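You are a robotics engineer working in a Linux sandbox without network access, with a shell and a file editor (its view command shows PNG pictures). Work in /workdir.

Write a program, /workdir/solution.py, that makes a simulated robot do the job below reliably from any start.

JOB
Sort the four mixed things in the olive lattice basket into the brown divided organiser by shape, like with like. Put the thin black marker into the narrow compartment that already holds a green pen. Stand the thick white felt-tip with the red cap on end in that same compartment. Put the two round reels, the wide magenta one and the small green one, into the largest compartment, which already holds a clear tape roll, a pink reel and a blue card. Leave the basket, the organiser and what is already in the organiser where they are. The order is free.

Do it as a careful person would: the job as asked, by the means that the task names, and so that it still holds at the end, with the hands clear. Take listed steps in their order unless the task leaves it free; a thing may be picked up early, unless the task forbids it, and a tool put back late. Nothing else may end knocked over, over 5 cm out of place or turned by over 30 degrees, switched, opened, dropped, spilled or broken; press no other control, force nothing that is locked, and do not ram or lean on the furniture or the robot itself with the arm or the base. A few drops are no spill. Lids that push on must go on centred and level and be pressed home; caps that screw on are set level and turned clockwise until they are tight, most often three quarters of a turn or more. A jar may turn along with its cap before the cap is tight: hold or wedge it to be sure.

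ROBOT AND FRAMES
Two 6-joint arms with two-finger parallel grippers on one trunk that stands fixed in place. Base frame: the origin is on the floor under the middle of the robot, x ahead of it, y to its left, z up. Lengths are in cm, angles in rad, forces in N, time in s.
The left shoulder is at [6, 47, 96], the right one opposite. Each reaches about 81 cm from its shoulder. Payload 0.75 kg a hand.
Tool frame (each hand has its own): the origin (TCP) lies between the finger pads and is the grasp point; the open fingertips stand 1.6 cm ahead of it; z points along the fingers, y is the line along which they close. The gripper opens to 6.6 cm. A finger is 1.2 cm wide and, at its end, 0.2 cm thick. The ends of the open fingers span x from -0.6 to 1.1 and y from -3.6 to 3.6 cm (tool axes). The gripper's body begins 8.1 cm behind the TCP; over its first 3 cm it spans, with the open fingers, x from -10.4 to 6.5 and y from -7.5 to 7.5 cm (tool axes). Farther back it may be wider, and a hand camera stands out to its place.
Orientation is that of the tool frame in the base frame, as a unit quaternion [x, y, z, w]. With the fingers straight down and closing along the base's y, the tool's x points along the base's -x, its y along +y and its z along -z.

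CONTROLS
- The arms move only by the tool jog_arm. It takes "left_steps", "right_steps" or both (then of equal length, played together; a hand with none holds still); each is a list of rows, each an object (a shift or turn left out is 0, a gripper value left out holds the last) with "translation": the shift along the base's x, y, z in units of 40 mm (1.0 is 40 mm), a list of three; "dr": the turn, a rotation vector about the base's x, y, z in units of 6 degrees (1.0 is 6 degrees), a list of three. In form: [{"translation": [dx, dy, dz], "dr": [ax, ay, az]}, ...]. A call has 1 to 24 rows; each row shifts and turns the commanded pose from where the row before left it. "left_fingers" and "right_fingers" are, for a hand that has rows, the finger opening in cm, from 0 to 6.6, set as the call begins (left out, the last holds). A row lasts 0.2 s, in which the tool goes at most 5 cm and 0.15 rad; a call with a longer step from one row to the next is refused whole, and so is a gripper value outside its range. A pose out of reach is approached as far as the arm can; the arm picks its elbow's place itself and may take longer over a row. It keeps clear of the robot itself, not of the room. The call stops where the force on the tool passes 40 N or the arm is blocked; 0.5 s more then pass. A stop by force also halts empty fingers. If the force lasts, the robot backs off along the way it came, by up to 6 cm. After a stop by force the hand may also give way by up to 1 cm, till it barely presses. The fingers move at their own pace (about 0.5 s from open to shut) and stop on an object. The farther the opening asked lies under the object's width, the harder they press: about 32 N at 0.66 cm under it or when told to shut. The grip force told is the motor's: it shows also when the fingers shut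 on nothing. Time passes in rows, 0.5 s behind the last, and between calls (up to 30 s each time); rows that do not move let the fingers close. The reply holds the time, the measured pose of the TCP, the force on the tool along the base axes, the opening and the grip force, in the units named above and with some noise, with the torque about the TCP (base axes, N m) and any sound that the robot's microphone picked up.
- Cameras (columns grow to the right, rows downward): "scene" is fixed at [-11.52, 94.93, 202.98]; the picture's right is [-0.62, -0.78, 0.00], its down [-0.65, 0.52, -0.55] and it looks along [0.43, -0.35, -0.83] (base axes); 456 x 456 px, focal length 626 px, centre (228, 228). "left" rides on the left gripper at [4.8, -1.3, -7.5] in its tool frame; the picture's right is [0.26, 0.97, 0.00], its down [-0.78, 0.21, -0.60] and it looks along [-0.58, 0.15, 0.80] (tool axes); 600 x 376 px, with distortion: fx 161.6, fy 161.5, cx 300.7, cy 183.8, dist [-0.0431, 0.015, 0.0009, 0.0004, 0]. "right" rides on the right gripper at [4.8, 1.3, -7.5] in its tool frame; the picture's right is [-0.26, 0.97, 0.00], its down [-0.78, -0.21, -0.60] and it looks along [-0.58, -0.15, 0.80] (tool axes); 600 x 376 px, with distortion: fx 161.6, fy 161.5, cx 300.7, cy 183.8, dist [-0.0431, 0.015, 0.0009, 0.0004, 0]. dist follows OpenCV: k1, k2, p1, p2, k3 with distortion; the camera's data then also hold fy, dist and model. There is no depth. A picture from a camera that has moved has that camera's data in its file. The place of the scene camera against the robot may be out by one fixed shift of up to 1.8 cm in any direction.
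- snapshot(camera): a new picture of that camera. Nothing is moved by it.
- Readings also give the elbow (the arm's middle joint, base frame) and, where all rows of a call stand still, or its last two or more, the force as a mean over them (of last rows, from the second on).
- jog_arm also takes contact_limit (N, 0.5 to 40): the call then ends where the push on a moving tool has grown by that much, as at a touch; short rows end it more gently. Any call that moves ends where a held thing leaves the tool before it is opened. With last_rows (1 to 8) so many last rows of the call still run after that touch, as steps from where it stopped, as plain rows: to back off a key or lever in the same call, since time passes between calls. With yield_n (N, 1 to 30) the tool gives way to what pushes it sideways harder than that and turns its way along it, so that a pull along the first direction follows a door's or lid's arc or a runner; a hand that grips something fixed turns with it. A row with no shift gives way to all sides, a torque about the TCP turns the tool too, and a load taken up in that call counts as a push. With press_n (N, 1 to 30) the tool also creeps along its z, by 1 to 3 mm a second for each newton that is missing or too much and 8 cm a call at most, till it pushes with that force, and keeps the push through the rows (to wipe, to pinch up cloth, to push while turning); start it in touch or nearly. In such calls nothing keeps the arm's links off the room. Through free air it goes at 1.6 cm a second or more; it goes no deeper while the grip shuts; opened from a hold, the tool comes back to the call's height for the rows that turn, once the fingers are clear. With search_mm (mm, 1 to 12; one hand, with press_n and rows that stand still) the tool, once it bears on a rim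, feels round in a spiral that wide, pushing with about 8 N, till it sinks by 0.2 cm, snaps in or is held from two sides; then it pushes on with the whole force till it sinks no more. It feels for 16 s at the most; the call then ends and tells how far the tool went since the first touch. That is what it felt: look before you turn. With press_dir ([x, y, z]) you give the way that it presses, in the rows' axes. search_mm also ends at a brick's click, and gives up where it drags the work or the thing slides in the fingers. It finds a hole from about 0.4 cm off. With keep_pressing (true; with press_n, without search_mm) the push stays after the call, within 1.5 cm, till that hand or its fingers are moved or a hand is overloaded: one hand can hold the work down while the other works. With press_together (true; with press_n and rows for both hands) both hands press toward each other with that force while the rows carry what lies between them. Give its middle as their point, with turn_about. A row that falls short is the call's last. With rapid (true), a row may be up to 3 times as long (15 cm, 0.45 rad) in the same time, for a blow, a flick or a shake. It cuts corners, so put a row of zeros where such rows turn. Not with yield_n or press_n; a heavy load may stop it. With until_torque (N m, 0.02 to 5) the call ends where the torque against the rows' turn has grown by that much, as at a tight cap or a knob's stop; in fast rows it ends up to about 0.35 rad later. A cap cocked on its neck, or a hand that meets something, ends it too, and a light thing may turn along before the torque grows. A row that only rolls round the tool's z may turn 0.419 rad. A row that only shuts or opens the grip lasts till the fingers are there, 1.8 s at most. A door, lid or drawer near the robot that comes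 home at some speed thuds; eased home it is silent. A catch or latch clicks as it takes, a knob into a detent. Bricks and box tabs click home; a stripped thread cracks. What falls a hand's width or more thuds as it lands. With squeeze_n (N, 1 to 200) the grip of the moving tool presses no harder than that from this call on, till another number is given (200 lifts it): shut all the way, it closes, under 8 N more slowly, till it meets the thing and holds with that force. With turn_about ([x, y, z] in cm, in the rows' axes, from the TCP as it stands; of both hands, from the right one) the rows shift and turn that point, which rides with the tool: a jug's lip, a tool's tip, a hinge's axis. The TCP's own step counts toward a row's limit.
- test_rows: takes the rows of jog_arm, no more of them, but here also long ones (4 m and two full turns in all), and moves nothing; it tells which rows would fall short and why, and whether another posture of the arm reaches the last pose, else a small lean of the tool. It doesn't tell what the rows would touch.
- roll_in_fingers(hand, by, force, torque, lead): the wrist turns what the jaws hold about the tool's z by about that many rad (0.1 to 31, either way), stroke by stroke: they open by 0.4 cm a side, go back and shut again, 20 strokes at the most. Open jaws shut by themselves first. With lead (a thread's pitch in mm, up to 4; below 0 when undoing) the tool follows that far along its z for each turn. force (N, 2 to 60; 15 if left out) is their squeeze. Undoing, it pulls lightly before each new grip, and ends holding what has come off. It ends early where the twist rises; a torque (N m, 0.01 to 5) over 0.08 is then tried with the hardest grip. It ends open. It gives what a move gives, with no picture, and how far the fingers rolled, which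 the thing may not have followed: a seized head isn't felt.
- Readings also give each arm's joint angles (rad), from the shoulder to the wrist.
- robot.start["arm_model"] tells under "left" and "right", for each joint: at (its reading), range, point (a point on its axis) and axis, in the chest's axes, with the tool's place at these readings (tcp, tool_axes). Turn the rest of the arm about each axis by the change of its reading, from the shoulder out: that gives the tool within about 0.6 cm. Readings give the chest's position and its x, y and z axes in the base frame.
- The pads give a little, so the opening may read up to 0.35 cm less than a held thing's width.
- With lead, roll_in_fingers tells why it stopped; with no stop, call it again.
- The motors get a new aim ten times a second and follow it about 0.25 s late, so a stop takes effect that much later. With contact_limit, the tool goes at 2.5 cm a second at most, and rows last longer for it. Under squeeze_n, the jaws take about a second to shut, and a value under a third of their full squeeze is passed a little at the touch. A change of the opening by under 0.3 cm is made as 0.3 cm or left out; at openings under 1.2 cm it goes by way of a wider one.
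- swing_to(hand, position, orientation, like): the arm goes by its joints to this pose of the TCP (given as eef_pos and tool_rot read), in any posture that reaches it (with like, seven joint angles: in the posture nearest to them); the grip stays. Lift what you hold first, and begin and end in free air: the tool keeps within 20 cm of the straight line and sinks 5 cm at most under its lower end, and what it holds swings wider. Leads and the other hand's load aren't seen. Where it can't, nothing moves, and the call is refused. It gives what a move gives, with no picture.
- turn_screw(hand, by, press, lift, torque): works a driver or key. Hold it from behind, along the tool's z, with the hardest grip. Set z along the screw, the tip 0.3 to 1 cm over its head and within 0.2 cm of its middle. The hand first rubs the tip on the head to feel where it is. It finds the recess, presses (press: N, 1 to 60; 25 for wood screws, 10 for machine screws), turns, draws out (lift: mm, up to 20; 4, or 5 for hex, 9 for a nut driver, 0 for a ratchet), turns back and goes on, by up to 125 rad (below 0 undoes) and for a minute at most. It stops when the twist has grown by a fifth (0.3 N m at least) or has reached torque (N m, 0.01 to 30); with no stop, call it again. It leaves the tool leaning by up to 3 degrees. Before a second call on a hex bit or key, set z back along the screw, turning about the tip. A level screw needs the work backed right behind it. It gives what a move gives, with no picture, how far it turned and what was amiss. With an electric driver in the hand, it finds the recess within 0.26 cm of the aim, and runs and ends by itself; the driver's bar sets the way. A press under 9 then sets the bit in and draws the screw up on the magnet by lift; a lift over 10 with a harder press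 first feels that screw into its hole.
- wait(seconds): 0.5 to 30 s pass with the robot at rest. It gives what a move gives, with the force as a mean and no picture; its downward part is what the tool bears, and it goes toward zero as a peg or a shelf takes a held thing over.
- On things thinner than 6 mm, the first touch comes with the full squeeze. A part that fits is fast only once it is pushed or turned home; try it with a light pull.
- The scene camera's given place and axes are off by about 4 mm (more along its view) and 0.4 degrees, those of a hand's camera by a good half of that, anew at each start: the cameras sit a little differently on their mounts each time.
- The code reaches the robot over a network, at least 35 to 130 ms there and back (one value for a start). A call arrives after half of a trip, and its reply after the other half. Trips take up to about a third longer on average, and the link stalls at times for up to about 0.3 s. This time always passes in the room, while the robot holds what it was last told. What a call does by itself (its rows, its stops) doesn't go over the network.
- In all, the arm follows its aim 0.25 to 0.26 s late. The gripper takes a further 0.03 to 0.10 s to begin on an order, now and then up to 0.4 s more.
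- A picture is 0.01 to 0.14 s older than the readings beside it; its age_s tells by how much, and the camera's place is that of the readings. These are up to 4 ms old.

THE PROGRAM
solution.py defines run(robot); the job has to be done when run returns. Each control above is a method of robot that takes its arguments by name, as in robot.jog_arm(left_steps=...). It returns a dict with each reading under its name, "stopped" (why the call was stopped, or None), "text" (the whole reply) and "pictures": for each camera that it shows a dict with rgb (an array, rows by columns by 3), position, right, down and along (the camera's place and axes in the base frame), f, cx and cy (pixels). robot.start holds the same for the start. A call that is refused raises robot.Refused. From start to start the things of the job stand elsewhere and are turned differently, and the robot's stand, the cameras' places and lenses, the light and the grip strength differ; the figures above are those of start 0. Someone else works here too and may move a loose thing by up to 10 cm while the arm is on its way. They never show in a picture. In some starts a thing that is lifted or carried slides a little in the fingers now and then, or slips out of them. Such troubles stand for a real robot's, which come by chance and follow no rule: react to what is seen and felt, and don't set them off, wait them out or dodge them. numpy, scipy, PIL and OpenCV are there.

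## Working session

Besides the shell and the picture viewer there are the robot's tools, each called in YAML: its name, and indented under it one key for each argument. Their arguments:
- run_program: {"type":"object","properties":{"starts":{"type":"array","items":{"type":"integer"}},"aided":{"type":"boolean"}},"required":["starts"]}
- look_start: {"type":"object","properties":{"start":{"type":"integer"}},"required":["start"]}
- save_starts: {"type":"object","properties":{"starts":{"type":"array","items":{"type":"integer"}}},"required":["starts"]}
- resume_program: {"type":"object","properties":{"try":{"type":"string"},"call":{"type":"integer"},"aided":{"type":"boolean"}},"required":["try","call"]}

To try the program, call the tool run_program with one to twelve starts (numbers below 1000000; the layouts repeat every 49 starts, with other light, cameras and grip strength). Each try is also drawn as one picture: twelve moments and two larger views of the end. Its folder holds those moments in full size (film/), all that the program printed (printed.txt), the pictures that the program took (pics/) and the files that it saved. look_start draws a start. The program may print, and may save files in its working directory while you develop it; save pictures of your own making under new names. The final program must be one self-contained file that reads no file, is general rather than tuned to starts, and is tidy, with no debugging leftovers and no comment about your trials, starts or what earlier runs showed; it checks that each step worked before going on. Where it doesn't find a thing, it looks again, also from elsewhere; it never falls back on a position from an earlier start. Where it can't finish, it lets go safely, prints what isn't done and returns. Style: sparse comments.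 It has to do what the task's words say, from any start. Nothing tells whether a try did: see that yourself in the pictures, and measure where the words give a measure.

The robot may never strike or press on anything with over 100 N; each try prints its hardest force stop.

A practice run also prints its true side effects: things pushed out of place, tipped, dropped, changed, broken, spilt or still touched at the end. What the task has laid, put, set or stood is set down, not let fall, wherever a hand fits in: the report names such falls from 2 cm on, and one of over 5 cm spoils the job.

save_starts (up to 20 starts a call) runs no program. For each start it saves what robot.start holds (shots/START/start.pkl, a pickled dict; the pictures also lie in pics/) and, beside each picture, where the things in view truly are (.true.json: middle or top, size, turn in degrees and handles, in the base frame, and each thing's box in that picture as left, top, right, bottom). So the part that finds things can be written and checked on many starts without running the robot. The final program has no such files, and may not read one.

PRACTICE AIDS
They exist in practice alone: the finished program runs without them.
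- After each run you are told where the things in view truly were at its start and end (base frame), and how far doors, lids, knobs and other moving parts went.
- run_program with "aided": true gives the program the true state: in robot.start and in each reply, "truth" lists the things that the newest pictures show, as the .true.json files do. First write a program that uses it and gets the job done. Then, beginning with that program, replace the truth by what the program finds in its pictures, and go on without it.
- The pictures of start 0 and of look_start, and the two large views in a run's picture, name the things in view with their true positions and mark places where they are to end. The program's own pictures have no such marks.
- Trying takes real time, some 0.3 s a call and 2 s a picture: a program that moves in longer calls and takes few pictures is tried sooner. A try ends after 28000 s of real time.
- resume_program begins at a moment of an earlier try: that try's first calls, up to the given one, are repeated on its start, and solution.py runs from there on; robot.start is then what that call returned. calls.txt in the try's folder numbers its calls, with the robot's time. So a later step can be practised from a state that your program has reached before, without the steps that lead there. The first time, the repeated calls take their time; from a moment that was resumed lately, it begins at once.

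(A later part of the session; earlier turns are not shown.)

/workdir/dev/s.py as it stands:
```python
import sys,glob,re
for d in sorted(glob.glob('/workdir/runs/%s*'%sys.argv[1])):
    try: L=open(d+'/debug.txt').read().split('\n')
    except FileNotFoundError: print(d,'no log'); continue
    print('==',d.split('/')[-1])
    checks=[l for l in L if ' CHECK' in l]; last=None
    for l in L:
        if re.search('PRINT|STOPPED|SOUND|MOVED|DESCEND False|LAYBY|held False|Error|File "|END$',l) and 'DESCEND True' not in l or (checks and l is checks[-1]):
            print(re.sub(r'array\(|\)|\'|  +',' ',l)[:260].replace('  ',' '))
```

run_program:
  starts: [4,5,6,9,11,12,13,14]
  aided: true

```text
start 4: the program ran to its end; ended at 340 s after 212 calls; force stops 0; side effects: none; picture: runs/018_start4/film.png
truly, at the start (base frame, cm): black marker middle [46.7, 75.0, 76.8], turned -45.0 degrees; marker pen middle [43.8, 72.1, 77.2], turned -45.0 degrees; magenta ribbon reel middle [42.6, 65.9, 77.1], turned -45.0 degrees; organiser big compartment top [58.6, 37.5, 76.6], turned -28.0 degrees; green thread reel middle [37.8, 68.9, 77.3], turned -45.0 degrees; pink ribbon middle [53.0, 40.1, 82.6], its own corners [[51.7, 45.8, 82.6], [51.1, 45.7, 82.6], [54.3, 34.3, 82.6], [54.8, 34.5, 82.6]], 100% lying open; green pen middle [49.8, 40.9, 80.3], turned -121.0 degrees; stick stub middle [54.6, 48.4, 81.2], turned 152.0 degrees; stick stub middle [55.1, 49.3, 81.3], turned 149.0 degrees; stick stub middle [55.6, 50.1, 81.2], turned 148.0 degrees; blue card sheet middle [56.5, 43.0, 80.9], its own corners [[53.6, 43.1, 76.6], [57.9, 40.4, 76.6], [59.3, 42.7, 85.2], [55.0, 45.1, 85.3]], 39% lying open; cardboard offcut middle [58.1, 50.0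, 81.9], turned 58.0 degrees; long stick offcut middle [59.3, 45.7, 81.5], turned -31.0 degrees; long stick offcut middle [59.9, 45.3, 81.7], turned -31.0 degrees; half stick middle [59.4, 46.8, 81.0], turned -31.0 degrees; half stick middle [60.1, 46.3, 81.3], turned -31.0 degrees
truly, at the end (base frame, cm): black marker middle [49.7, 41.9, 80.3], turned 122.0 degrees; organiser pen slot top [49.9, 42.6, 76.6], turned -28.0 degrees; marker pen middle [47.1, 39.9, 83.3], turned -130.0 degrees; magenta ribbon reel middle [56.9, 37.4, 77.4], turned -174.0 degrees; organiser big compartment top [58.6, 37.5, 76.6], turned -28.0 degrees; green thread reel middle [57.7, 37.8, 79.2], turned -25.0 degrees; pink ribbon middle [53.0, 40.1, 82.6], its own corners [[51.7, 45.8, 82.6], [51.1, 45.7, 82.6], [54.3, 34.3, 82.6], [54.8, 34.5, 82.6]], 100% lying open; green pen middle [49.8, 40.9, 80.3], turned -121.0 degrees; stick stub middle [54.1, 48.7, 81.4], turned 149.0 degrees; stick stub middle [54.3, 48.6, 81.3], turned 149.0 degrees; stick stub middle [54.6, 49.6, 81.4], turned 149.0 degrees; stick stub middle [54.6, 48.4, 81.2], turned 152.0 degrees; stick stub middle [55.0, 50.4, 81.4], turned 149.0 degrees; stick stub middle [55.1, 49.3, 81.3], turned 149.0 degrees; stick stub middle [55.6, 50.1, 81.2], turned 148.0 degrees; blue card sheet middle [56.5, 43.0, 80.9], its own corners [[53.6, 43.1, 76.6], [57.9, 40.5, 76.6], [59.3, 42.7, 85.2], [55.0, 45.1, 85.3]], 38% lying open

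start 5: the program ran to its end; ended at 409 s after 258 calls; force stops 0; side effects: none; picture: runs/018_start5/film.png
truly, at the start (base frame, cm): black marker middle [46.7, 75.0, 76.8], turned -45.0 degrees; organiser pen slot top [60.0, 41.9, 76.6], turned 139.0 degrees; marker pen middle [43.8, 72.1, 77.2], turned -45.0 degrees; magenta ribbon reel middle [42.6, 65.9, 77.1], turned -45.0 degrees; organiser big compartment top [52.7, 48.8, 76.6], turned 139.0 degrees; green thread reel middle [37.8, 68.9, 77.3], turned -45.0 degrees; craft stick middle [42.7, 44.7, 80.6], turned 135.0 degrees; half stick middle [47.4, 39.7, 81.5], turned 135.0 degrees; craft stick middle [43.6, 45.6, 80.7], turned 135.0 degrees; craft stick middle [44.4, 46.5, 80.6], turned 135.0 degrees; stick stub middle [48.8, 39.6, 81.2], turned 135.0 degrees; cardboard offcut middle [50.2, 36.6, 81.9], turned -135.0 degrees; long stick offcut middle [50.2, 41.1, 81.5], turned 135.0 degrees; half stick middle [49.8, 40.1, 81.0], turned 135.0 degrees; stick stub middle [53.4, 36.6, 81.3], turned -44.0 degrees; stick stub middle [54.0, 37.4, 81.2], turned -41.0 degrees
truly, at the end (base frame, cm): black marker middle [61.4, 42.1, 80.4], turned 41.0 degrees; organiser pen slot top [60.0, 41.9, 76.6], turned 139.0 degrees; marker pen middle [63.2, 43.8, 83.4], turned 32.0 degrees; magenta ribbon reel middle [54.7, 48.1, 77.4], turned 54.0 degrees; organiser big compartment top [52.7, 48.8, 76.6], turned 139.0 degrees; green thread reel middle [54.6, 47.8, 79.2], turned -27.0 degrees; craft stick middle [42.5, 44.9, 80.6], turned 135.0 degrees; craft stick middle [42.7, 44.7, 80.6], turned 135.0 degrees; half stick middle [47.4, 39.7, 81.5], turned 135.0 degrees; craft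 stick middle [42.8, 46.4, 80.6], turned 135.0 degrees; craft stick middle [43.0, 46.2, 80.6], turned 135.0 degrees; craft stick middle [43.2, 46.0, 80.6], turned 135.0 degrees; craft stick middle [43.4, 45.8, 80.6], turned 135.0 degrees; craft stick middle [43.6, 45.6, 80.7], turned 135.0 degrees; half stick middle [48.2, 40.3, 81.4], turned 135.0 degrees; craft stick middle [44.4, 46.5, 80.6], turned 135.0 degrees

start 6: the program ran to its end; ended at 446 s after 266 calls; force stops 0; side effects: none; picture: runs/018_start6/film.png
truly, at the start (base frame, cm): black marker middle [67.9, -60.8, 76.8], turned -135.0 degrees; organiser pen slot top [34.7, -86.0, 76.6], turned 71.0 degrees; marker pen middle [65.1, -58.0, 77.2], turned -135.0 degrees; magenta ribbon reel middle [58.9, -56.7, 77.1], turned -135.0 degrees; organiser big compartment top [38.4, -76.6, 76.6], turned 71.0 degrees; green thread reel middle [61.9, -52.0, 77.3], turned -135.0 degrees; craft stick middle [30.7, -68.9, 80.6], turned 68.0 degrees; craft stick middle [31.8, -69.4, 80.7], turned 68.0 degrees; craft stick middle [33.0, -69.7, 80.6], turned 68.0 degrees; narrow tape roll middle [39.5, -73.8, 80.6], turned 161.0 degrees; half stick middle [27.9, -75.2, 81.5], turned 68.0 degrees; pink ribbon reel middle [39.5, -73.8, 80.2], turned 161.0 degrees; long stick offcut middle [30.5, -76.5, 81.7], turned 68.0 degrees; stick stub middle [28.3, -76.5, 81.2], turned 67.0 degrees; long stick offcut middle [30.2, -77.2, 81.5], turned 68.0 degrees; half stick middle [29.1, -77.2, 81.0], turned 68.0 degrees
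truly, at the end (base frame, cm): black marker middle [35.3, -87.4, 80.4], turned -34.0 degrees; organiser pen slot top [34.7, -86.0, 76.6], turned 71.0 degrees; marker pen middle [37.8, -88.3, 83.4], turned -27.0 degrees; magenta ribbon reel middle [38.2, -79.4, 77.4], turned -66.0 degrees; organiser big compartment top [38.4, -76.6, 76.6], turned 71.0 degrees; green thread reel middle [37.9, -79.0, 79.2], turned 15.0 degrees; craft stick middle [30.7, -68.9, 80.6], turned 68.0 degrees; craft stick middle [31.8, -69.4, 80.7], turned 68.0 degrees; craft stick middle [33.0, -69.7, 80.6], turned 68.0 degrees; narrow tape roll middle [39.5, -73.8, 80.6], turned 161.0 degrees; half stick middle [27.9, -75.2, 81.5], turned 68.0 degrees; pink ribbon reel middle [39.5, -73.8, 80.2], turned 161.0 degrees; long stick offcut middle [30.2, -77.2, 81.5], turned 68.0 degrees; stick stub middle [28.3, -76.5, 81.2], turned 67.0 degrees; half stick middle [29.1, -77.2, 81.0], turned 68.0 degrees; cardboard offcut middle [26.1, -79.0, 81.9], turned 158.0 degrees
Note: the green reel seems to have been moved.

start 9: the program ran to its end; ended at 336 s after 209 calls; force stops 0; side effects: none; picture: runs/018_start9/film.png
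truly, at the start (base frame, cm): black marker middle [46.7, 75.0, 76.8], turned -45.0 degrees; organiser pen slot top [54.5, 50.9, 76.6], turned -49.0 degrees; marker pen middle [43.8, 72.1, 77.2], turned -45.0 degrees; magenta ribbon reel middle [42.6, 65.9, 77.1], turned -45.0 degrees; organiser big compartment top [60.9, 43.0, 76.6], turned -49.0 degrees; green thread reel middle [37.8, 68.9, 77.3], turned -45.0 degrees; pink ribbon middle [56.5, 47.4, 82.6], its own corners [[57.4, 53.2, 82.6], [56.8, 53.3, 82.6], [55.7, 41.6, 82.6], [56.3, 41.5, 82.6]], 100% lying open; green pen middle [53.8, 49.3, 80.3], turned -141.0 degrees; narrow tape roll middle [62.7, 40.6, 80.6], turned 41.0 degrees; pink ribbon reel middle [62.7, 40.6, 80.2], turned 41.0 degrees; blue card sheet middle [60.9, 48.8, 80.9], its own corners [[58.2, 50.0, 76.6], [61.2, 46.0, 76.6], [63.4, 47.5, 85.2], [60.2, 51.4, 85.3]], 39% lying open
truly, at the end (base frame, cm): black marker middle [54.1, 50.3, 80.2], turned -87.0 degrees; organiser pen slot top [54.5, 50.9, 76.6], turned -49.0 degrees; marker pen middle [51.5, 49.0, 83.4], turned -146.0 degrees; magenta ribbon reel middle [59.4, 43.6, 77.4], turned 9.0 degrees; organiser big compartment top [60.9, 43.0, 76.6], turned -49.0 degrees; green thread reel middle [59.5, 43.9, 79.2], turned 12.0 degrees; pink ribbon middle [56.5, 47.4, 82.6], its own corners [[57.4, 53.2, 82.6], [56.8, 53.3, 82.6], [55.7, 41.6, 82.6], [56.3, 41.5, 82.6]], 100% lying open; green pen middle [53.8, 49.3, 80.3], turned -141.0 degrees; narrow tape roll middle [62.7, 40.6, 80.6], turned 41.0 degrees; blue card sheet middle [60.9, 48.8, 80.9], its own corners [[58.2, 50.0, 76.6], [61.3, 46.0, 76.6], [63.4, 47.5, 85.2], [60.1, 51.3, 85.3]], 37% lying open; pink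 ribbon reel middle [62.7, 40.6, 80.2], turned 41.0 degrees

start 11: the program ran to its end; ended at 407 s after 258 calls; force stops 1, the hardest at 40 N; side effects: none; picture: runs/018_start11/film.png
truly, at the start (base frame, cm): black marker middle [67.9, -53.7, 76.8], turned -135.0 degrees; organiser pen slot top [35.6, -54.6, 76.6], turned -76.0 degrees; marker pen middle [65.1, -50.9, 77.2], turned -135.0 degrees; magenta ribbon reel middle [58.9, -49.7, 77.1], turned -135.0 degrees; organiser big compartment top [37.5, -64.5, 76.6], turned -76.0 degrees; green thread reel middle [61.9, -44.9, 77.3], turned -135.0 degrees; narrow tape roll middle [38.1, -67.5, 80.6], turned 14.0 degrees; pink ribbon middle [35.8, -58.7, 82.6], its own corners [[39.2, -53.9, 82.6], [38.7, -53.6, 82.6], [32.3, -63.4, 82.6], [32.8, -63.8, 82.6]], 100% lying open; green pen middle [34.2, -55.7, 80.3], turned -169.0 degrees; blue card sheet middle [40.2, -59.4, 80.9], its own corners [[38.5, -57.1, 76.6], [39.2, -62.1, 76.6], [41.9, -61.7, 85.2], [40.9, -56.8, 85.3]], 40% lying open; craft stick middle [45.7, -67.4, 80.6], turned -80.0 degrees; purple tape piece middle [4.8, -103.9, 76.4], turned -140.0 degrees; craft stick middle [46.9, -67.1, 80.7], turned -80.0 degrees; brown desk organiser middle [40.6, -61.6, 79.3], turned -76.0 degrees; long stick offcut middle [44.1, -59.7, 81.5], turned -80.0 degrees; craft stick middle [48.1, -66.9, 80.6], turned -80.0 degrees
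truly, at the end (base frame, cm): black marker middle [34.9, -55.0, 80.2], turned -119.0 degrees; organiser pen slot top [35.5, -54.6, 76.6], turned -76.0 degrees; marker pen middle [31.9, -55.2, 83.3], turned -156.0 degrees; magenta ribbon reel middle [36.4, -62.9, 77.4], turned -64.0 degrees; organiser big compartment top [37.5, -64.5, 76.6], turned -76.0 degrees; green thread reel middle [36.3, -63.0, 79.2], turned 131.0 degrees; narrow tape roll middle [38.0, -67.5, 80.6], turned 14.0 degrees; pink ribbon middle [35.7, -58.6, 82.6], its own corners [[39.2, -53.9, 82.6], [38.7, -53.6, 82.6], [32.2, -63.4, 82.6], [32.7, -63.7, 82.6]], 100% lying open; purple tape piece middle [4.8, -103.9, 76.4], turned -140.0 degrees; green pen middle [34.2, -55.8, 80.3], turned -168.0 degrees; blue card sheet middle [40.2, -59.4, 80.9], its own corners [[38.5, -57.1, 76.6], [39.3, -62.1, 76.6], [42.0, -61.6, 85.2], [41.0, -56.7, 85.2]], 42% lying open; craft stick middle [45.7, -67.4, 80.6], turned -80.0 degrees; craft stick middle [46.9, -67.1, 80.6], turned -80.0 degrees; brown desk organiser middle [40.5, -61.6, 79.3], turned -76.0 degrees; purple tape piece middle [3.1, -105.9, 76.4], turned -131.0 degrees; white tape liner middle [48.9, -97.5, 83.2], its own corners [[51.1, -96.1, 83.1], [43.0, -98.3, 82.9], [45.3, -98.7, 83.1], [54.6, -97.7, 83.7]], 100% lying open
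Note: the arm was stopped (stopped in row 1 (right hand): the force on the tool passed its limit at 40 N (the readings are from after the stop); the commanded pose is now the measured one).

start 12: the program ran to its end; ended at 387 s after 235 calls; force stops 0; side effects: none; picture: runs/018_start12/film.png
truly, at the start (base frame, cm): black marker middle [67.9, -53.7, 76.8], turned -135.0 degrees; organiser pen slot top [34.0, -78.2, 76.6], turned 46.0 degrees; marker pen middle [65.1, -50.9, 77.2], turned -135.0 degrees; magenta ribbon reel middle [58.9, -49.7, 77.1], turned -135.0 degrees; organiser big compartment top [41.4, -71.2, 76.6], turned 46.0 degrees; green thread reel middle [61.9, -44.9, 77.3], turned -135.0 degrees; craft stick middle [37.8, -61.0, 80.6], turned 42.0 degrees; craft stick middle [38.8, -61.8, 80.6], turned 42.0 degrees; craft stick middle [38.5, -61.9, 80.7], turned 43.0 degrees; craft stick middle [39.5, -62.8, 80.6], turned 43.0 degrees; half stick middle [32.5, -65.5, 81.5], turned 42.0 degrees; half stick middle [33.0, -66.2, 81.4], turned 42.0 degrees; half stick middle [32.7, -66.6, 81.3], turned 42.0 degrees; long stick offcut middle [34.3, -67.8, 81.7], turned 43.0 degrees; stick stub middle [32.3, -66.9, 81.2], turned 42.0 degrees; half stick middle [33.3, -67.3, 81.3], turned 42.0 degrees
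truly, at the end (base frame, cm): black marker middle [34.0, -79.7, 80.4], turned -62.0 degrees; marker pen middle [35.8, -81.5, 83.4], turned -52.0 degrees; magenta ribbon reel middle [40.8, -73.1, 77.4], turned -110.0 degrees; organiser big compartment top [41.4, -71.2, 76.6], turned 46.0 degrees; green thread reel middle [40.9, -73.3, 79.2], turned -58.0 degrees; craft stick middle [37.8, -61.0, 80.6], turned 42.0 degrees; craft stick middle [38.8, -61.8, 80.6], turned 42.0 degrees; craft stick middle [38.5, -61.9, 80.7], turned 43.0 degrees; craft stick middle [39.5, -62.8, 80.6], turned 43.0 degrees; half stick middle [32.5, -65.5, 81.5], turned 42.0 degrees; half stick middle [33.0, -66.2, 81.4], turned 42.0 degrees; long stick offcut middle [34.3, -67.8, 81.7], turned 43.0 degrees; stick stub middle [32.3, -66.9, 81.2], turned 42.0 degrees; half stick middle [33.3, -67.3, 81.3], turned 42.0 degrees; long stick offcut middle [33.8, -68.3, 81.5], turned 42.0 degrees; half stick middle [32.7, -67.8, 81.0], turned 42.0 degrees

start 13: the program ran to its end; ended at 402 s after 245 calls; force stops 0; side effects: none; picture: runs/018_start13/film.png
truly, at the start (base frame, cm): black marker middle [67.9, -53.7, 76.8], turned -135.0 degrees; organiser pen slot top [36.2, -72.2, 76.6], turned -45.0 degrees; marker pen middle [65.1, -50.9, 77.2], turned -135.0 degrees; magenta ribbon reel middle [58.9, -49.7, 77.1], turned -135.0 degrees; organiser big compartment top [43.1, -79.6, 76.6], turned -45.0 degrees; green thread reel middle [61.9, -44.9, 77.3], turned -135.0 degrees; stick stub middle [43.8, -66.7, 81.2], turned 131.0 degrees; stick stub middle [43.1, -67.3, 81.3], turned 132.0 degrees; stick stub middle [42.5, -68.1, 81.2], turned 135.0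 degrees
truly, at the end (base frame, cm): black marker middle [34.8, -72.5, 80.4], turned -144.0 degrees; organiser pen slot top [36.2, -72.3, 76.6], turned -44.0 degrees; marker pen middle [32.9, -74.3, 83.3], turned -146.0 degrees; magenta ribbon reel middle [41.9, -79.2, 77.4], turned 165.0 degrees; organiser big compartment top [43.1, -79.7, 76.6], turned -44.0 degrees; green thread reel middle [42.0, -79.3, 79.2], turned 9.0 degrees; stick stub middle [43.8, -66.8, 81.2], turned 131.0 degrees; stick stub middle [43.1, -67.4, 81.3], turned 133.0 degrees; stick stub middle [42.4, -68.1, 81.2], turned 135.0 degrees
Note: the green reel seems to have been moved.

start 14: the program ran to its end; ended at 392 s after 234 calls; force stops 0; side effects: none; picture: runs/018_start14/film.png
truly, at the start (base frame, cm): black marker middle [67.9, -53.7, 76.8], turned -135.0 degrees; organiser pen slot top [46.1, -73.1, 76.6], turned 155.0 degrees; marker pen middle [65.1, -50.9, 77.2], turned -135.0 degrees; magenta ribbon reel middle [58.9, -49.7, 77.1], turned -135.0 degrees; green thread reel middle [61.9, -44.9, 77.3], turned -135.0 degrees; narrow tape roll middle [34.4, -67.1, 80.6], turned -115.0 degrees; pink ribbon reel middle [34.5, -67.1, 80.2], turned -115.0 degrees; pink ribbon middle [42.8, -70.8, 82.6], its own corners [[44.4, -76.4, 82.6], [45.0, -76.3, 82.6], [41.2, -65.1, 82.6], [40.7, -65.3, 82.6]], 100% lying open; craft stick middle [29.8, -73.1, 80.6], turned 152.0 degrees
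truly, at the end (base frame, cm): organiser pen slot top [46.1, -73.1, 76.6], turned 155.0 degrees; marker pen middle [47.6, -69.8, 83.3], turned 73.0 degrees; magenta ribbon reel middle [38.9, -68.5, 77.4], turned 4.0 degrees; green thread reel middle [39.0, -69.1, 79.2], turned 142.0 degrees; narrow tape roll middle [34.4, -67.0, 80.6], turned -114.0 degrees; pink ribbon reel middle [34.5, -67.0, 80.2], turned -114.0 degrees; pink ribbon middle [42.8, -70.7, 82.6], its own corners [[44.4, -76.4, 82.6], [45.0, -76.2, 82.6], [41.2, -65.0, 82.6], [40.6, -65.2, 82.6]], 100% lying open; craft stick middle [29.7, -73.1, 80.6], turned 152.0 degrees
Note: the green reel seems to have been moved.
```

```bash
cd /workdir; python dev/s.py 018 | cut -c1-330
```

```text
== 018_start11
 53 c20 STOPPED stopped in row 1 (right hand : the force on the tool passed its limit at 40 N (the readings are from after the stop ; the commanded pose is now the measured one 
 53 c20 PRINT Note: the arm was stopped (stopped in row 1 (right hand : the force on the tool passed its limit at 40 N (the readings are from after the stop ; the commanded pose is now the measured one .
 62 c24 SOUND [ heard: thud ]
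 123 c56 DESCEND False
 267 c162 MOVED olive lattice basket [-0.5 0.3 0. ]
 348 c217 MOVED olive lattice basket [-0.1 0.2 0. ]
 400 c257 CHECK [( magenta , ( [-1.82, -0.68, 0.8 ] , yaw , 12.0, tilt , 180 , ( green , ( [-1.75, -0.8 , 2.6 ] , yaw , -153.0, tilt , 0 , ( red , ( [-10.38, -3.18, 6.7 ] , yaw , -80.0, tilt , 104 , ( black , ( [-9.85, -0.22, 3.6 ] , yaw , -43.0, ti
 406 c258 END
== 018_start12
 52 c19 MOVED olive lattice basket [-0.2 0.1 0. ]
 225 c136 MOVED olive lattice basket [-0.2 0. 0. ]
 322 c196 MOVED olive lattice basket [-0.1 0.3 0. ]
 381 c234 CHECK [( magenta , ( [-1.78, -0.89, 0.8 ] , yaw , -156.0, tilt , 0 , ( green , ( [-1.86, -1.1 , 2.6 ] , yaw , -104.0, tilt , 0 , ( red , ( [-11.3 , -3.13, 6.8 ] , yaw , -98.0, tilt , 80 , ( black , ( [-11.25, -0.58, 3.8 ] , yaw , -108.0, t
 387 c235 END
== 018_start13
 60 c24 MOVED olive lattice basket [-0.4 -0.1 0. ]
 136 c79 PRINT Note: the green reel seems to have been moved.
 245 c145 MOVED olive lattice basket [ 0.6 -0.5 0. ]
 320 c195 MOVED olive lattice basket [ 0.1 -0.2 0. ]
 375 c235 CHECK [( green , ( [-1.07, -0.48, 2.6 ] , yaw , 53.0, tilt , 0 , ( red , ( [-11.09, -3.2 , 6.7 ] , yaw , -102.0, tilt , 84 , ( black , ( [-10.97, -0.59, 3.8 ] , yaw , -100.0, tilt , 71 ]
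 402 c245 END
== 018_start14
 57 c21 MOVED olive lattice basket [-0.2 0. 0. ]
 133 c69 PRINT Note: the green reel seems to have been moved.
 304 c180 MOVED green pen [-0.3 0.1 -0.1]
 385 c233 CHECK [( magenta , ( [-1.67, -0.67, 0.8 ] , yaw , -151.0, tilt , 0 , ( green , ( [-2.02, -0.17, 2.6 ] , yaw , -13.0, tilt , 0 , ( red , ( [-10.11, -3.17, 6.7 ] , yaw , -82.0, tilt , 104 , ( black , ( [-11.3 , -1.08, 3.6 ] , yaw , -99.0, ti
 392 c234 END
== 018_start4
 203 c122 MOVED olive lattice basket [0.8 0.4 0. ]
 334 c211 CHECK [( magenta , ( [-1.45, -0.89, 0.8 ] , yaw , -146.0, tilt , 0 , ( green , ( [-0.94, -0.16, 2.6 ] , yaw , 3.0, tilt , 0 , ( red , ( [-11.28, -3.28, 6.7 ] , yaw , -102.0, tilt , 85 , ( black , ( [-9.92, -0.29, 3.7 ] , yaw , 150.0, tilt 
 340 c212 END
== 018_start5
 220 c136 MOVED olive lattice basket [0.5 0.6 0. ]
 294 c188 MOVED green pen [-0.4 0.4 0. ]
 402 c257 CHECK [( magenta , ( [-1.97, -0.78, 0.8 ] , yaw , -85.0, tilt , 0 , ( green , ( [-2.09, -0.49, 2.6 ] , yaw , -166.0, tilt , 0 , ( red , ( [-11.2 , -3.12, 6.8 ] , yaw , -107.0, tilt , 82 , ( black , ( [-10.96, -0.65, 3.8 ] , yaw , -98.0, ti
 408 c258 END
== 018_start6
 57 c24 MOVED olive lattice basket [-0.2 -0.1 0. ]
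 141 c78 PRINT Note: the green reel seems to have been moved.
 264 c152 MOVED olive lattice basket [ 0.7 -0.7 0. ]
 295 c169 DESCEND False
 351 c209 LAYBY 2.3 [ 57.56 -54.5 78.38] 1.3s
 439 c265 CHECK [( magenta , ( [-2.71, -0.72, 0.8 ] , yaw , -137.0, tilt , 0 , ( green , ( [-2.43, -0.31, 2.6 ] , yaw , -56.0, tilt , 0 , ( red , ( [-11.26, -3.24, 6.8 ] , yaw , -98.0, tilt , 82 , ( black , ( [-11.22, -0.59, 3.8 ] , yaw , -105.0, ti
 446 c266 END
== 018_start9
 182 c108 MOVED olive lattice basket [0.7 0.6 0. ]
 330 c208 CHECK [( magenta , ( [-1.44, -0.74, 0.8 ] , yaw , 58.0, tilt , 0 , ( green , ( [-1.6 , -0.47, 2.6 ] , yaw , 61.0, tilt , 0 , ( red , ( [-10.7 , -3.16, 6.8 ] , yaw , -97.0, tilt , 97 , ( black , ( [-9.97, -0.34, 3.6 ] , yaw , -38.0, tilt , 
 336 c209 END
```

```bash
cd /workdir && awk '$1>=30 && $1<=126' runs/018_start11/debug.txt | grep -v "track \(basket\|white\|black\|green\)" | cut -c1-205 | head -64
```

```text
   40 c9 TRAVEL right [ 57.06 -47.28  85.6 ] z [ 0. -0. -1.] q [-0.02  0.65  1.29 -0.01  1.16 -1.09] left [-0.01 -0.05  0.35]
   42 c10    fingers 3.05 -> 3.00
   44 c12    reach z 85.6 left [-0.34  0.   -0.28] rot 0.1 n 2 lag [ 5  9 -5 -3 -2  1] F 4 q3 1.26
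   44 c13 VIEW 5 right [ 57.41 -47.35  85.87]
   44 c13    track magenta reel True [1.0] [ 58.52 -48.54  77.1 ] err [-0.38  1.16 -0.  ] tilt 0.0/0 off [ 1.01  0.18 -0.4   0.51  2.27  2.15] 0.1s
   47 c14    reach z 81.6 left [ 0.22  0.14 -0.03] rot 0.6 n 1 lag [ 0  6 -6  3  8 -7] F 7 q3 1.33
   47 c15 VIEW 6 right [ 56.77 -47.49  81.6 ]
   47 c15    track magenta reel True [0.99] [ 58.43 -48.56  77.09] err [-0.47  1.14 -0.01] tilt 0.0/0 off [ 1.    0.23 -0.48  0.64  2.51  1.67] 0.1s
   50 c17    reach z 80.0 left [ 0.07 -0.04  0.06] rot 0.4 n 2 lag [ 0  9  9  0 -2 -1] F 15 q3 1.34
   52 c19    reach z 78.6 left [-0.02 -0.01  0.07] rot 0.6 n 2 lag [ 0  5 -1 -1  4 -4] F 7 q3 1.36
   53 c20 STOPPED stopped in row 1 (right hand): the force on the tool passed its limit at 40 N (the readings are from after the stop); the commanded pose is now the measured one 
   53 c20 fingers TROUBLE the arm was stopped (stopped in row 1 (right hand): the force on the tool passed its limit at 40 N (the readings are from after the stop); the commanded pose is now the measured o
   53 c20 take TROUBLE the arm was stopped (stopped in row 1 (right hand): the force on the tool passed its limit at 40 N (the readings are from after the stop); the commanded pose is now the measured one)
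   53 c20 PRINT Note: the arm was stopped (stopped in row 1 (right hand): the force on the tool passed its limit at 40 N (the readings are from after the stop); the commanded pose is now the measured one).
   56 c21    reach z 84.6 left [-0.53  0.01 -0.85] rot 1.4 n 1 lag [ 1 36  0 -3 -5  2] F 10 q3 1.31
   56 c21 STATE sort_one
   60 c23 TRAVEL right [ 56.44 -48.5   95.  ] z [ 0.1 -0.  -1. ] q [-0.05  0.48  1.29 -0.01  1.26 -0.03] left [0.33 0.19 0.95]
   62 c24 SOUND ['heard: thud']
   62 c24    fingers 6.60 -> 6.61
   62 c25 VIEW 7 right [ 56.15 -48.71  94.23]
   62 c25    track magenta reel True [0.14, 0.98] [ 60.53 -48.13  77.09] err [-0.57  1.17 -0.01] tilt 0.0/180 off [ 0.98  0.26 -0.33  0.47  2.63  1.75] 0.2s
   62 c25 GRIP magenta reel 3.6 right [ 58.64 -47.89  78.59] z [ 0.  0. -1.] 3.05 13.4s
   80 c26 TRAVEL right [ 58.64 -47.89  85.59] z [ 0.  0. -1.] q [-0.04  0.7   1.18 -0.01  1.21 -1.61] left [-0.01  0.16 -0.06]
   82 c27    fingers 3.05 -> 3.00
   82 c27    reach z 85.6 left [0.01 0.05 0.04] rot 0.3 n 0 lag [ 1  4 11 -1  0  4] F 16 q3 1.18
   82 c28 VIEW 8 right [ 58.7  -48.01  85.53]
   82 c28    track magenta reel True [1.0] [ 60.53 -48.21  77.09] err [-0.57  1.09 -0.01] tilt 0.0/180 off [ 0.94  0.03 -0.34  0.33  2.91  1.57] 0.1s
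   84 c29    reach z 81.6 left [ 0.19 -0.05  0.19] rot 0.4 n 1 lag [ 1  3  3 -2  0  5] F 5 q3 1.23
   84 c30 VIEW 9 right [ 58.52 -47.89  81.37]
   84 c30    track magenta reel True [0.99] [ 60.52 -48.18  77.08] err [-0.58  1.12 -0.02] tilt 0.0/180 off [ 1.1   0.06 -0.38  0.26  2.93  2.38] 0.1s
   87 c32    reach z 80.0 left [ 0.03 -0.06  0.02] rot 0.7 n 2 lag [ 1 11 11 -1  0  3] F 2 q3 1.22
   91 c35    reach z 78.6 left [-0.03 -0.08  0.11] rot 0.6 n 3 lag [ 1  7 15  0 -9  1] F 19 q3 1.25
   92 c36    fingers 0.00 -> 1.86
   95 c37    reach z 85.6 left [ 0.02 -0.06  0.08] rot 0.2 n 1 lag [ 1 51 14 -1 -7  1] F 10 q3 1.18
   95 c38 VIEW 10 right [ 58.68 -47.85  85.49]
   95 c38    held True 0.95 ['0.58/0.08', '0.93/0.38'] was [ 0.4  -1.9   1.39] [-0.  0. -1.] now [ 0.05 -2.04  1.45] [ 0.21  0.03 -0.98] w 1.86 err [-0.49  1.3  -0.06] tilt 12.1/180
   95 c38 TAKEN magenta reel
   95 c38 STATE stow
   95 c38 PLAN cost 2.1 tilt 11 z [-0.14  0.14 -0.98] [[-2.0, 0.6, 11.3], [-1.9, 0.6, 9.1], [-1.6, 0.5, 7.3], [-2.2, -0.7, 3.2]]
  105 c40 TRAVEL right [ 38.36 -60.57  89.14] z [ 0.1   0.17 -0.98] q [-0.53  0.12  2.02  0.24  0.96 -0.16] left [-0.15  0.09 -0.09]
  105 c41 VIEW 11 right [ 38.53 -60.64  89.2 ]
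  105 c41    held True 0.86 ['0.86/0.06', '0.97/0.17'] was [ 0.05 -2.04  1.45] [ 0.21  0.03 -0.98] now [ 0.06 -2.08  1.4 ] [ 0.2   0.04 -0.98] w 1.86 err [-0.3   0.47 -0.1 ] tilt 15.1/169
  105 c41    track organiser True [0.94] [ 37.24 -64.07  76.  ]  off [ 1.07  0.21 -0.64 -0.06  2.78  2.51] 0.2s
  110 c45    reach z 89.1 left [ 0.17 -0.23  0.1 ] rot 1.6 n 4 lag [ 1 12  0  0 -2  0] F 2 q3 2.03
  113 c47    reach z 86.9 left [0.01 0.06 0.05] rot 0.4 n 2 lag [ 4  5 -3 -4  4  4] F 6 q3 2.07
  113 c48 VIEW 12 right [ 38.36 -60.63  86.78]
  113 c48    held True 0.93 ['0.93/0.03', '1.00/0.18'] was [ 0.06 -2.08  1.4 ] [ 0.2   0.04 -0.98] now [ 0.07 -2.09  1.37] [ 0.2   0.04 -0.98] w 1.86 err [-0.2   0.17 -0.08] tilt 14.5/169
  113 c48    track organiser True [0.91] [ 37.24 -64.11  76.  ]  off [ 1.15  0.29 -0.69 -0.16  2.88  2.51] 0.2s
  113 c48    reach z 86.8 left [ 0.01 -0.01  0.08] rot 0.2 n 0 lag [ 5  6 -4 -5  5  6] F 6 q3 2.07
  116 c50    reach z 85.9 left [0.01 0.09 0.02] rot 0.1 n 2 lag [ 5  5  8 -6 -4  4] F 12 q3 2.07
  117 c51    reach z 85.0 left [-0.    0.08 -0.12] rot 0.3 n 1 lag [ 3  1  2 -3 -1 -1] F 7 q3 2.08
  117 c52 VIEW 13 right [ 38.32 -60.97  85.13]
  117 c52    held True 1.00 ['0.92/0.02', '1.00/0.19'] was [ 0.07 -2.09  1.37] [ 0.2   0.04 -0.98] now [ 0.22 -1.98  1.4 ] [ 0.05  0.03 -1.  ] w 1.86 err [-0.2   0.4  -0.03] tilt 10.0/169
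  117 c52    track organiser True [0.9] [ 37.26 -64.1   76.  ]  off [ 1.11  0.29 -0.66 -0.29  2.91  2.51] 0.2s
  119 c53    reach z 85.9 left [0.13 0.03 0.17] rot 1.4 n 1 lag [ -1   4  13   1 -10  -3] F 13 q3 2.05
  120 c54    reach z 86.8 left [-0.04  0.02  0.1 ] rot 3.5 n 1 lag [ 1  8 10 -3 -9  1] F 13 q3 2.00
  123 c56    reach z 89.1 left [ 0.06  0.02 -0.09] rot 1.0 n 2 lag [ 0 38 -1 -3  1  2] F 15 q3 2.05
  123 c56 DESCEND False
  123 c57 VIEW 14 right [ 38.36 -60.63  89.17]
  123 c57    held True 0.94 ['0.94/0.02', '0.97/0.14'] was [ 0.22 -1.98  1.4 ] [ 0.05  0.03 -1.  ] now [ 0.22 -1.98  1.42] [ 0.05  0.03 -1.  ] w 1.86 err [-0.35  0.34 -0.11] tilt 10.2/169
  123 c57    track organiser True [0.94] [ 37.25 -64.07  75.99]  off [ 1.12  0.26 -0.56 -0.02  2.71  2.34] 0.2s
  123 c57 PLAN cost 2.2 tilt 11 z [ 0.    0.2  -0.98] [[-2.0, 0.5, 11.2], [-1.9, 0.6, 8.9], [-1.6, 0.5, 7.1], [-1.4, -0.6, 3.1]]
```

```bash
cd /workdir && wc -l src/*.py
```

```text
  137 src/a_base.py
  132 src/b_shapes.py
  176 src/c_view.py
  250 src/d_items.py
   42 src/e_kin.py
   48 src/f_belief.py
  121 src/g_search.py
  177 src/h_arm.py
  188 src/i_room.py
  225 src/j_plan.py
  330 src/k_job.py
 1826 total
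```

```bash
cd /workdir && cat src/h_arm.py
```

```text
# ---------------------------------------------------------------- moving an arm

class Trouble(Exception):
    """A step did not go as planned."""


class Slipped(Trouble):
    pass


class Arm:
    """A joint rests behind its aim by its friction, so each aim leads by the lag last seen in that direction."""
    LAG = np.array([[-0.004, 0.005, -0.004, -0.005, -0.006, -0.005], [0.004, 0.035, 0.012, 0.004, 0.006, 0.005]])
    LAG_RANGE = np.array([[-0.016, -0.012, -0.024, -0.025, -0.025, -0.02], [0.016, 0.075, 0.035, 0.025, 0.025, 0.02]])
    LEAST_STEP = np.array([0.0008, 0.002, 0.0015, 0.002, 0.002, 0.003])
    STILL = {"translation": [0, 0, 0]}

    def __init__(self, robot, name):
        self.robot, self.name = robot, name
        side = 1 if name == "left" else -1
        self.shoulder = np.array([6.0, 47.0 * side, 96.0])
        self.mirror = np.array([-side, 1, 1, -side, 1, -side])
        self.offset, self.lag = np.zeros(6), self.LAG.copy()
        self.held = self.hold = self.hold_seen = None
        self.read(robot.start)
        self.aim, self.synced = self.joints - self.lag.mean(axis=0), False
        self.home, self.looked_from = self.tool(), self.joints
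        self.given_mount = inv(self.read_tool) @ View(robot.start["pictures"][name]).place
        self.mount, self.mount_fits = self.given_mount, []

    def read(self, reply):
        self.joints = np.delete(reply[self.name + "_joint angles"], 2) * self.mirror
        self.width = reply[self.name + "_gripper_width"]
        self.read_tool = pose(reply[self.name + "_eef_pos"],
                              Rotation.from_quat(reply[self.name + "_tool_rot"]).as_matrix())

    def read_camera(self, place):
        """Takes up what the arm has settled since its last move."""
        tool = place @ inv(self.given_mount)
        self.joints = self.joints + self.solve(tool) - self.solve(self.read_tool)
        self.read_tool = tool

    def nudge(self, d):
        self.offset = self.offset + d

    def tool(self):
        return forward(self.shoulder, self.joints + self.offset)

    def camera(self, joints, d=0):
        return forward(self.shoulder, joints + self.offset + d) @ self.mount

    def solve(self, tool):
        return backward(self.shoulder, tool)

    def hulls(self):
        tool = self.tool()
        q = self.joints + self.offset
        elbow = self.shoulder + UPPER_ARM * (turn_z(q[0]) @ turn_y(q[1] + UPPER_ARM_SLANT))[:, 2]
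        chain = [self.shoulder - 18 * UP, self.shoulder, elbow, apply(tool, -HAND * UP)]
        ball = corners((-4.5,) * 3, (4.5,) * 3)
        return ([np.r_[a + ball, b + ball] for a, b in zip(chain, chain[1:])]
                + [apply(tool, corners(*box)) for box in BODY]
                + [apply(tool, finger_sections(self.width, side).reshape(-1, 3)) for side in (1, -1)])

    def calibrate(self, view):
        """Corrects the camera's place on the hand by where it sees the fingertips."""
        d, match, cov = fit(view, lambda eye: fingertip_edges(self.width),
                            lambda d: inv(shifted(self.given_mount, d)), [0.25] * 3, tries=6)
        if match > 0.5:
            self.mount_fits.append(d)
            self.mount = shifted(self.given_mount, np.median(self.mount_fits, axis=0))

    def fit_hold(self, view, thing, hold, spread, tries):
        """The match and the pose, in the tool frame, of a thing expected at hold."""
        def placing(d):
            return inv(self.mount) @ nudged(pose(TIP), d) @ pose(-TIP) @ hold

        d, match, _ = fit(view, thing.edges, placing, spread, tries, reach=6)
        return match, self.mount @ placing(d)

    def sync(self):
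        """Makes the robot's own aim known. For free air only."""
        if not self.synced:
            tool = forward(self.shoulder, self.aim)
            try:
                self.read(self.robot.swing_to(hand=self.name, position=tool[:3, 3].tolist(),
                                              orientation=Rotation.from_matrix(tool[:3, :3]).as_quat().tolist(),
                                              like=np.insert(self.aim * self.mirror, 2, 0).tolist()))
            except self.robot.Refused:
                return
            self.synced = True

    def jog(self, rows, **options):
        try:
            reply = self.robot.jog_arm(**{self.name + "_steps": rows}, **options)
        except self.robot.Refused as refusal:
            raise Trouble(f"a move was refused ({refusal})")
        width = self.width
        self.read(reply)
        if reply["stopped"]:
            self.aim, self.synced = self.joints.copy(), False
        if self.held and not options and self.width < 0.5 * width:
            raise Slipped(f"the {self.held.name} slipped out")
        if reply["stopped"]:
            raise Trouble(f"the arm was stopped ({reply['stopped']})")

    def fingers(self, width):
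        self.jog([self.STILL] * 5, **{self.name + "_fingers": float(np.clip(width, 0, 6.6))})

    def rise(self, height):
        goal = shifted(self.tool(), height * UP)
        self.reach(goal if joint_room(self.solve(goal)) > 0 else self.tool() @ pose(-height * UP), tolerance=1, tries=1)

    def follow(self, path, pace=2.5):
        """Goes through these true joint angles, by at most pace (cm) a row."""
        at, lag, way = self.joints, self.joints - self.aim, np.zeros(6)
        aims = [self.aim]
        for q in path:
            step = np.where(np.abs(q - self.offset - at) > self.LEAST_STEP, q - self.offset - at, 0)
            way = np.where(step, np.sign(step), way)
            lag = np.where(step, np.where(step > 0, *self.lag), lag)
            if len(aims) == 1:
                aims.append(at - lag)
            at = at + step
            aims.append(at - lag)
        rows, passed = [], []
        for a, b in zip(aims, aims[1:]):
            whole = gap(forward(self.shoulder, a), forward(self.shoulder, b))
            count = 1 + int(max(np.linalg.norm(whole[:3]) / pace, np.linalg.norm(whole[3:]) / 0.12))
            points = np.linspace(a, b, count + 1)
            for c, d in zip(points, points[1:]):
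                step = gap(forward(self.shoulder, c), forward(self.shoulder, d))
                rows.append({"translation": (step[:3] / 4).tolist(), "dr": (step[3:] / np.radians(6)).tolist()})
                passed.append(d)
        for i in range(0, len(rows), 23):
            self.aim = passed[i:i + 23][-1]
            self.jog(rows[i:i + 23] + [self.STILL])
        lag = np.clip(self.joints - self.aim, *self.LAG_RANGE)
        self.lag = np.where([way > 0, way < 0], lag, self.lag)

    def reach(self, tool, point=TIP, tolerance=0.1, tries=4):
        """Goes straight to a pose nearby and returns how far the point (tool frame) stays off its place."""
        def error(q):
            return gap(forward(self.shoulder, q) @ pose(point), tool @ pose(point)) * (1, 1, 1, 4, 4, 4)

        for _ in range(tries):
            q = self.joints + self.offset
            left = error(q)
            if np.linalg.norm(left) < tolerance:
                break
            start, count = self.tool(), 1 + int(np.linalg.norm(left) / 1.2)
            path = [self.solve(nudged(start, gap(start, tool) * (i + 1) / count)) for i in range(count)]
            if min(map(joint_room, path)) < -0.12:
                raise Trouble("a pose is out of the arm's range")
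            # The shoulder sticks and jumps, so the other joints make up for it where they can.
            free = np.delete(np.eye(6), 1, axis=0)
            jac = np.stack([(left - error(q + 1e-4 * e)) / 1e-4 for e in free], 1)
            spared = q + np.linalg.solve(jac.T @ jac + 2 * np.eye(5), jac.T @ left) @ free
            if count == 1 and (abs(path[0][1] - q[1]) < 0.005 or np.linalg.norm(error(spared)) < 0.8 * tolerance):
                path = [spared]
            self.follow(path, pace=1.2)
        return error(self.joints + self.offset)[:3]


class SceneCamera:
    name, joints = "scene", None

    def __init__(self, robot):
        self.place = View(robot.start["pictures"]["scene"]).place

    def nudge(self, d):
        self.place = nudged(self.place, d)

    def camera(self, joints, d=np.zeros(6)):
        return nudged(self.place, d)
```

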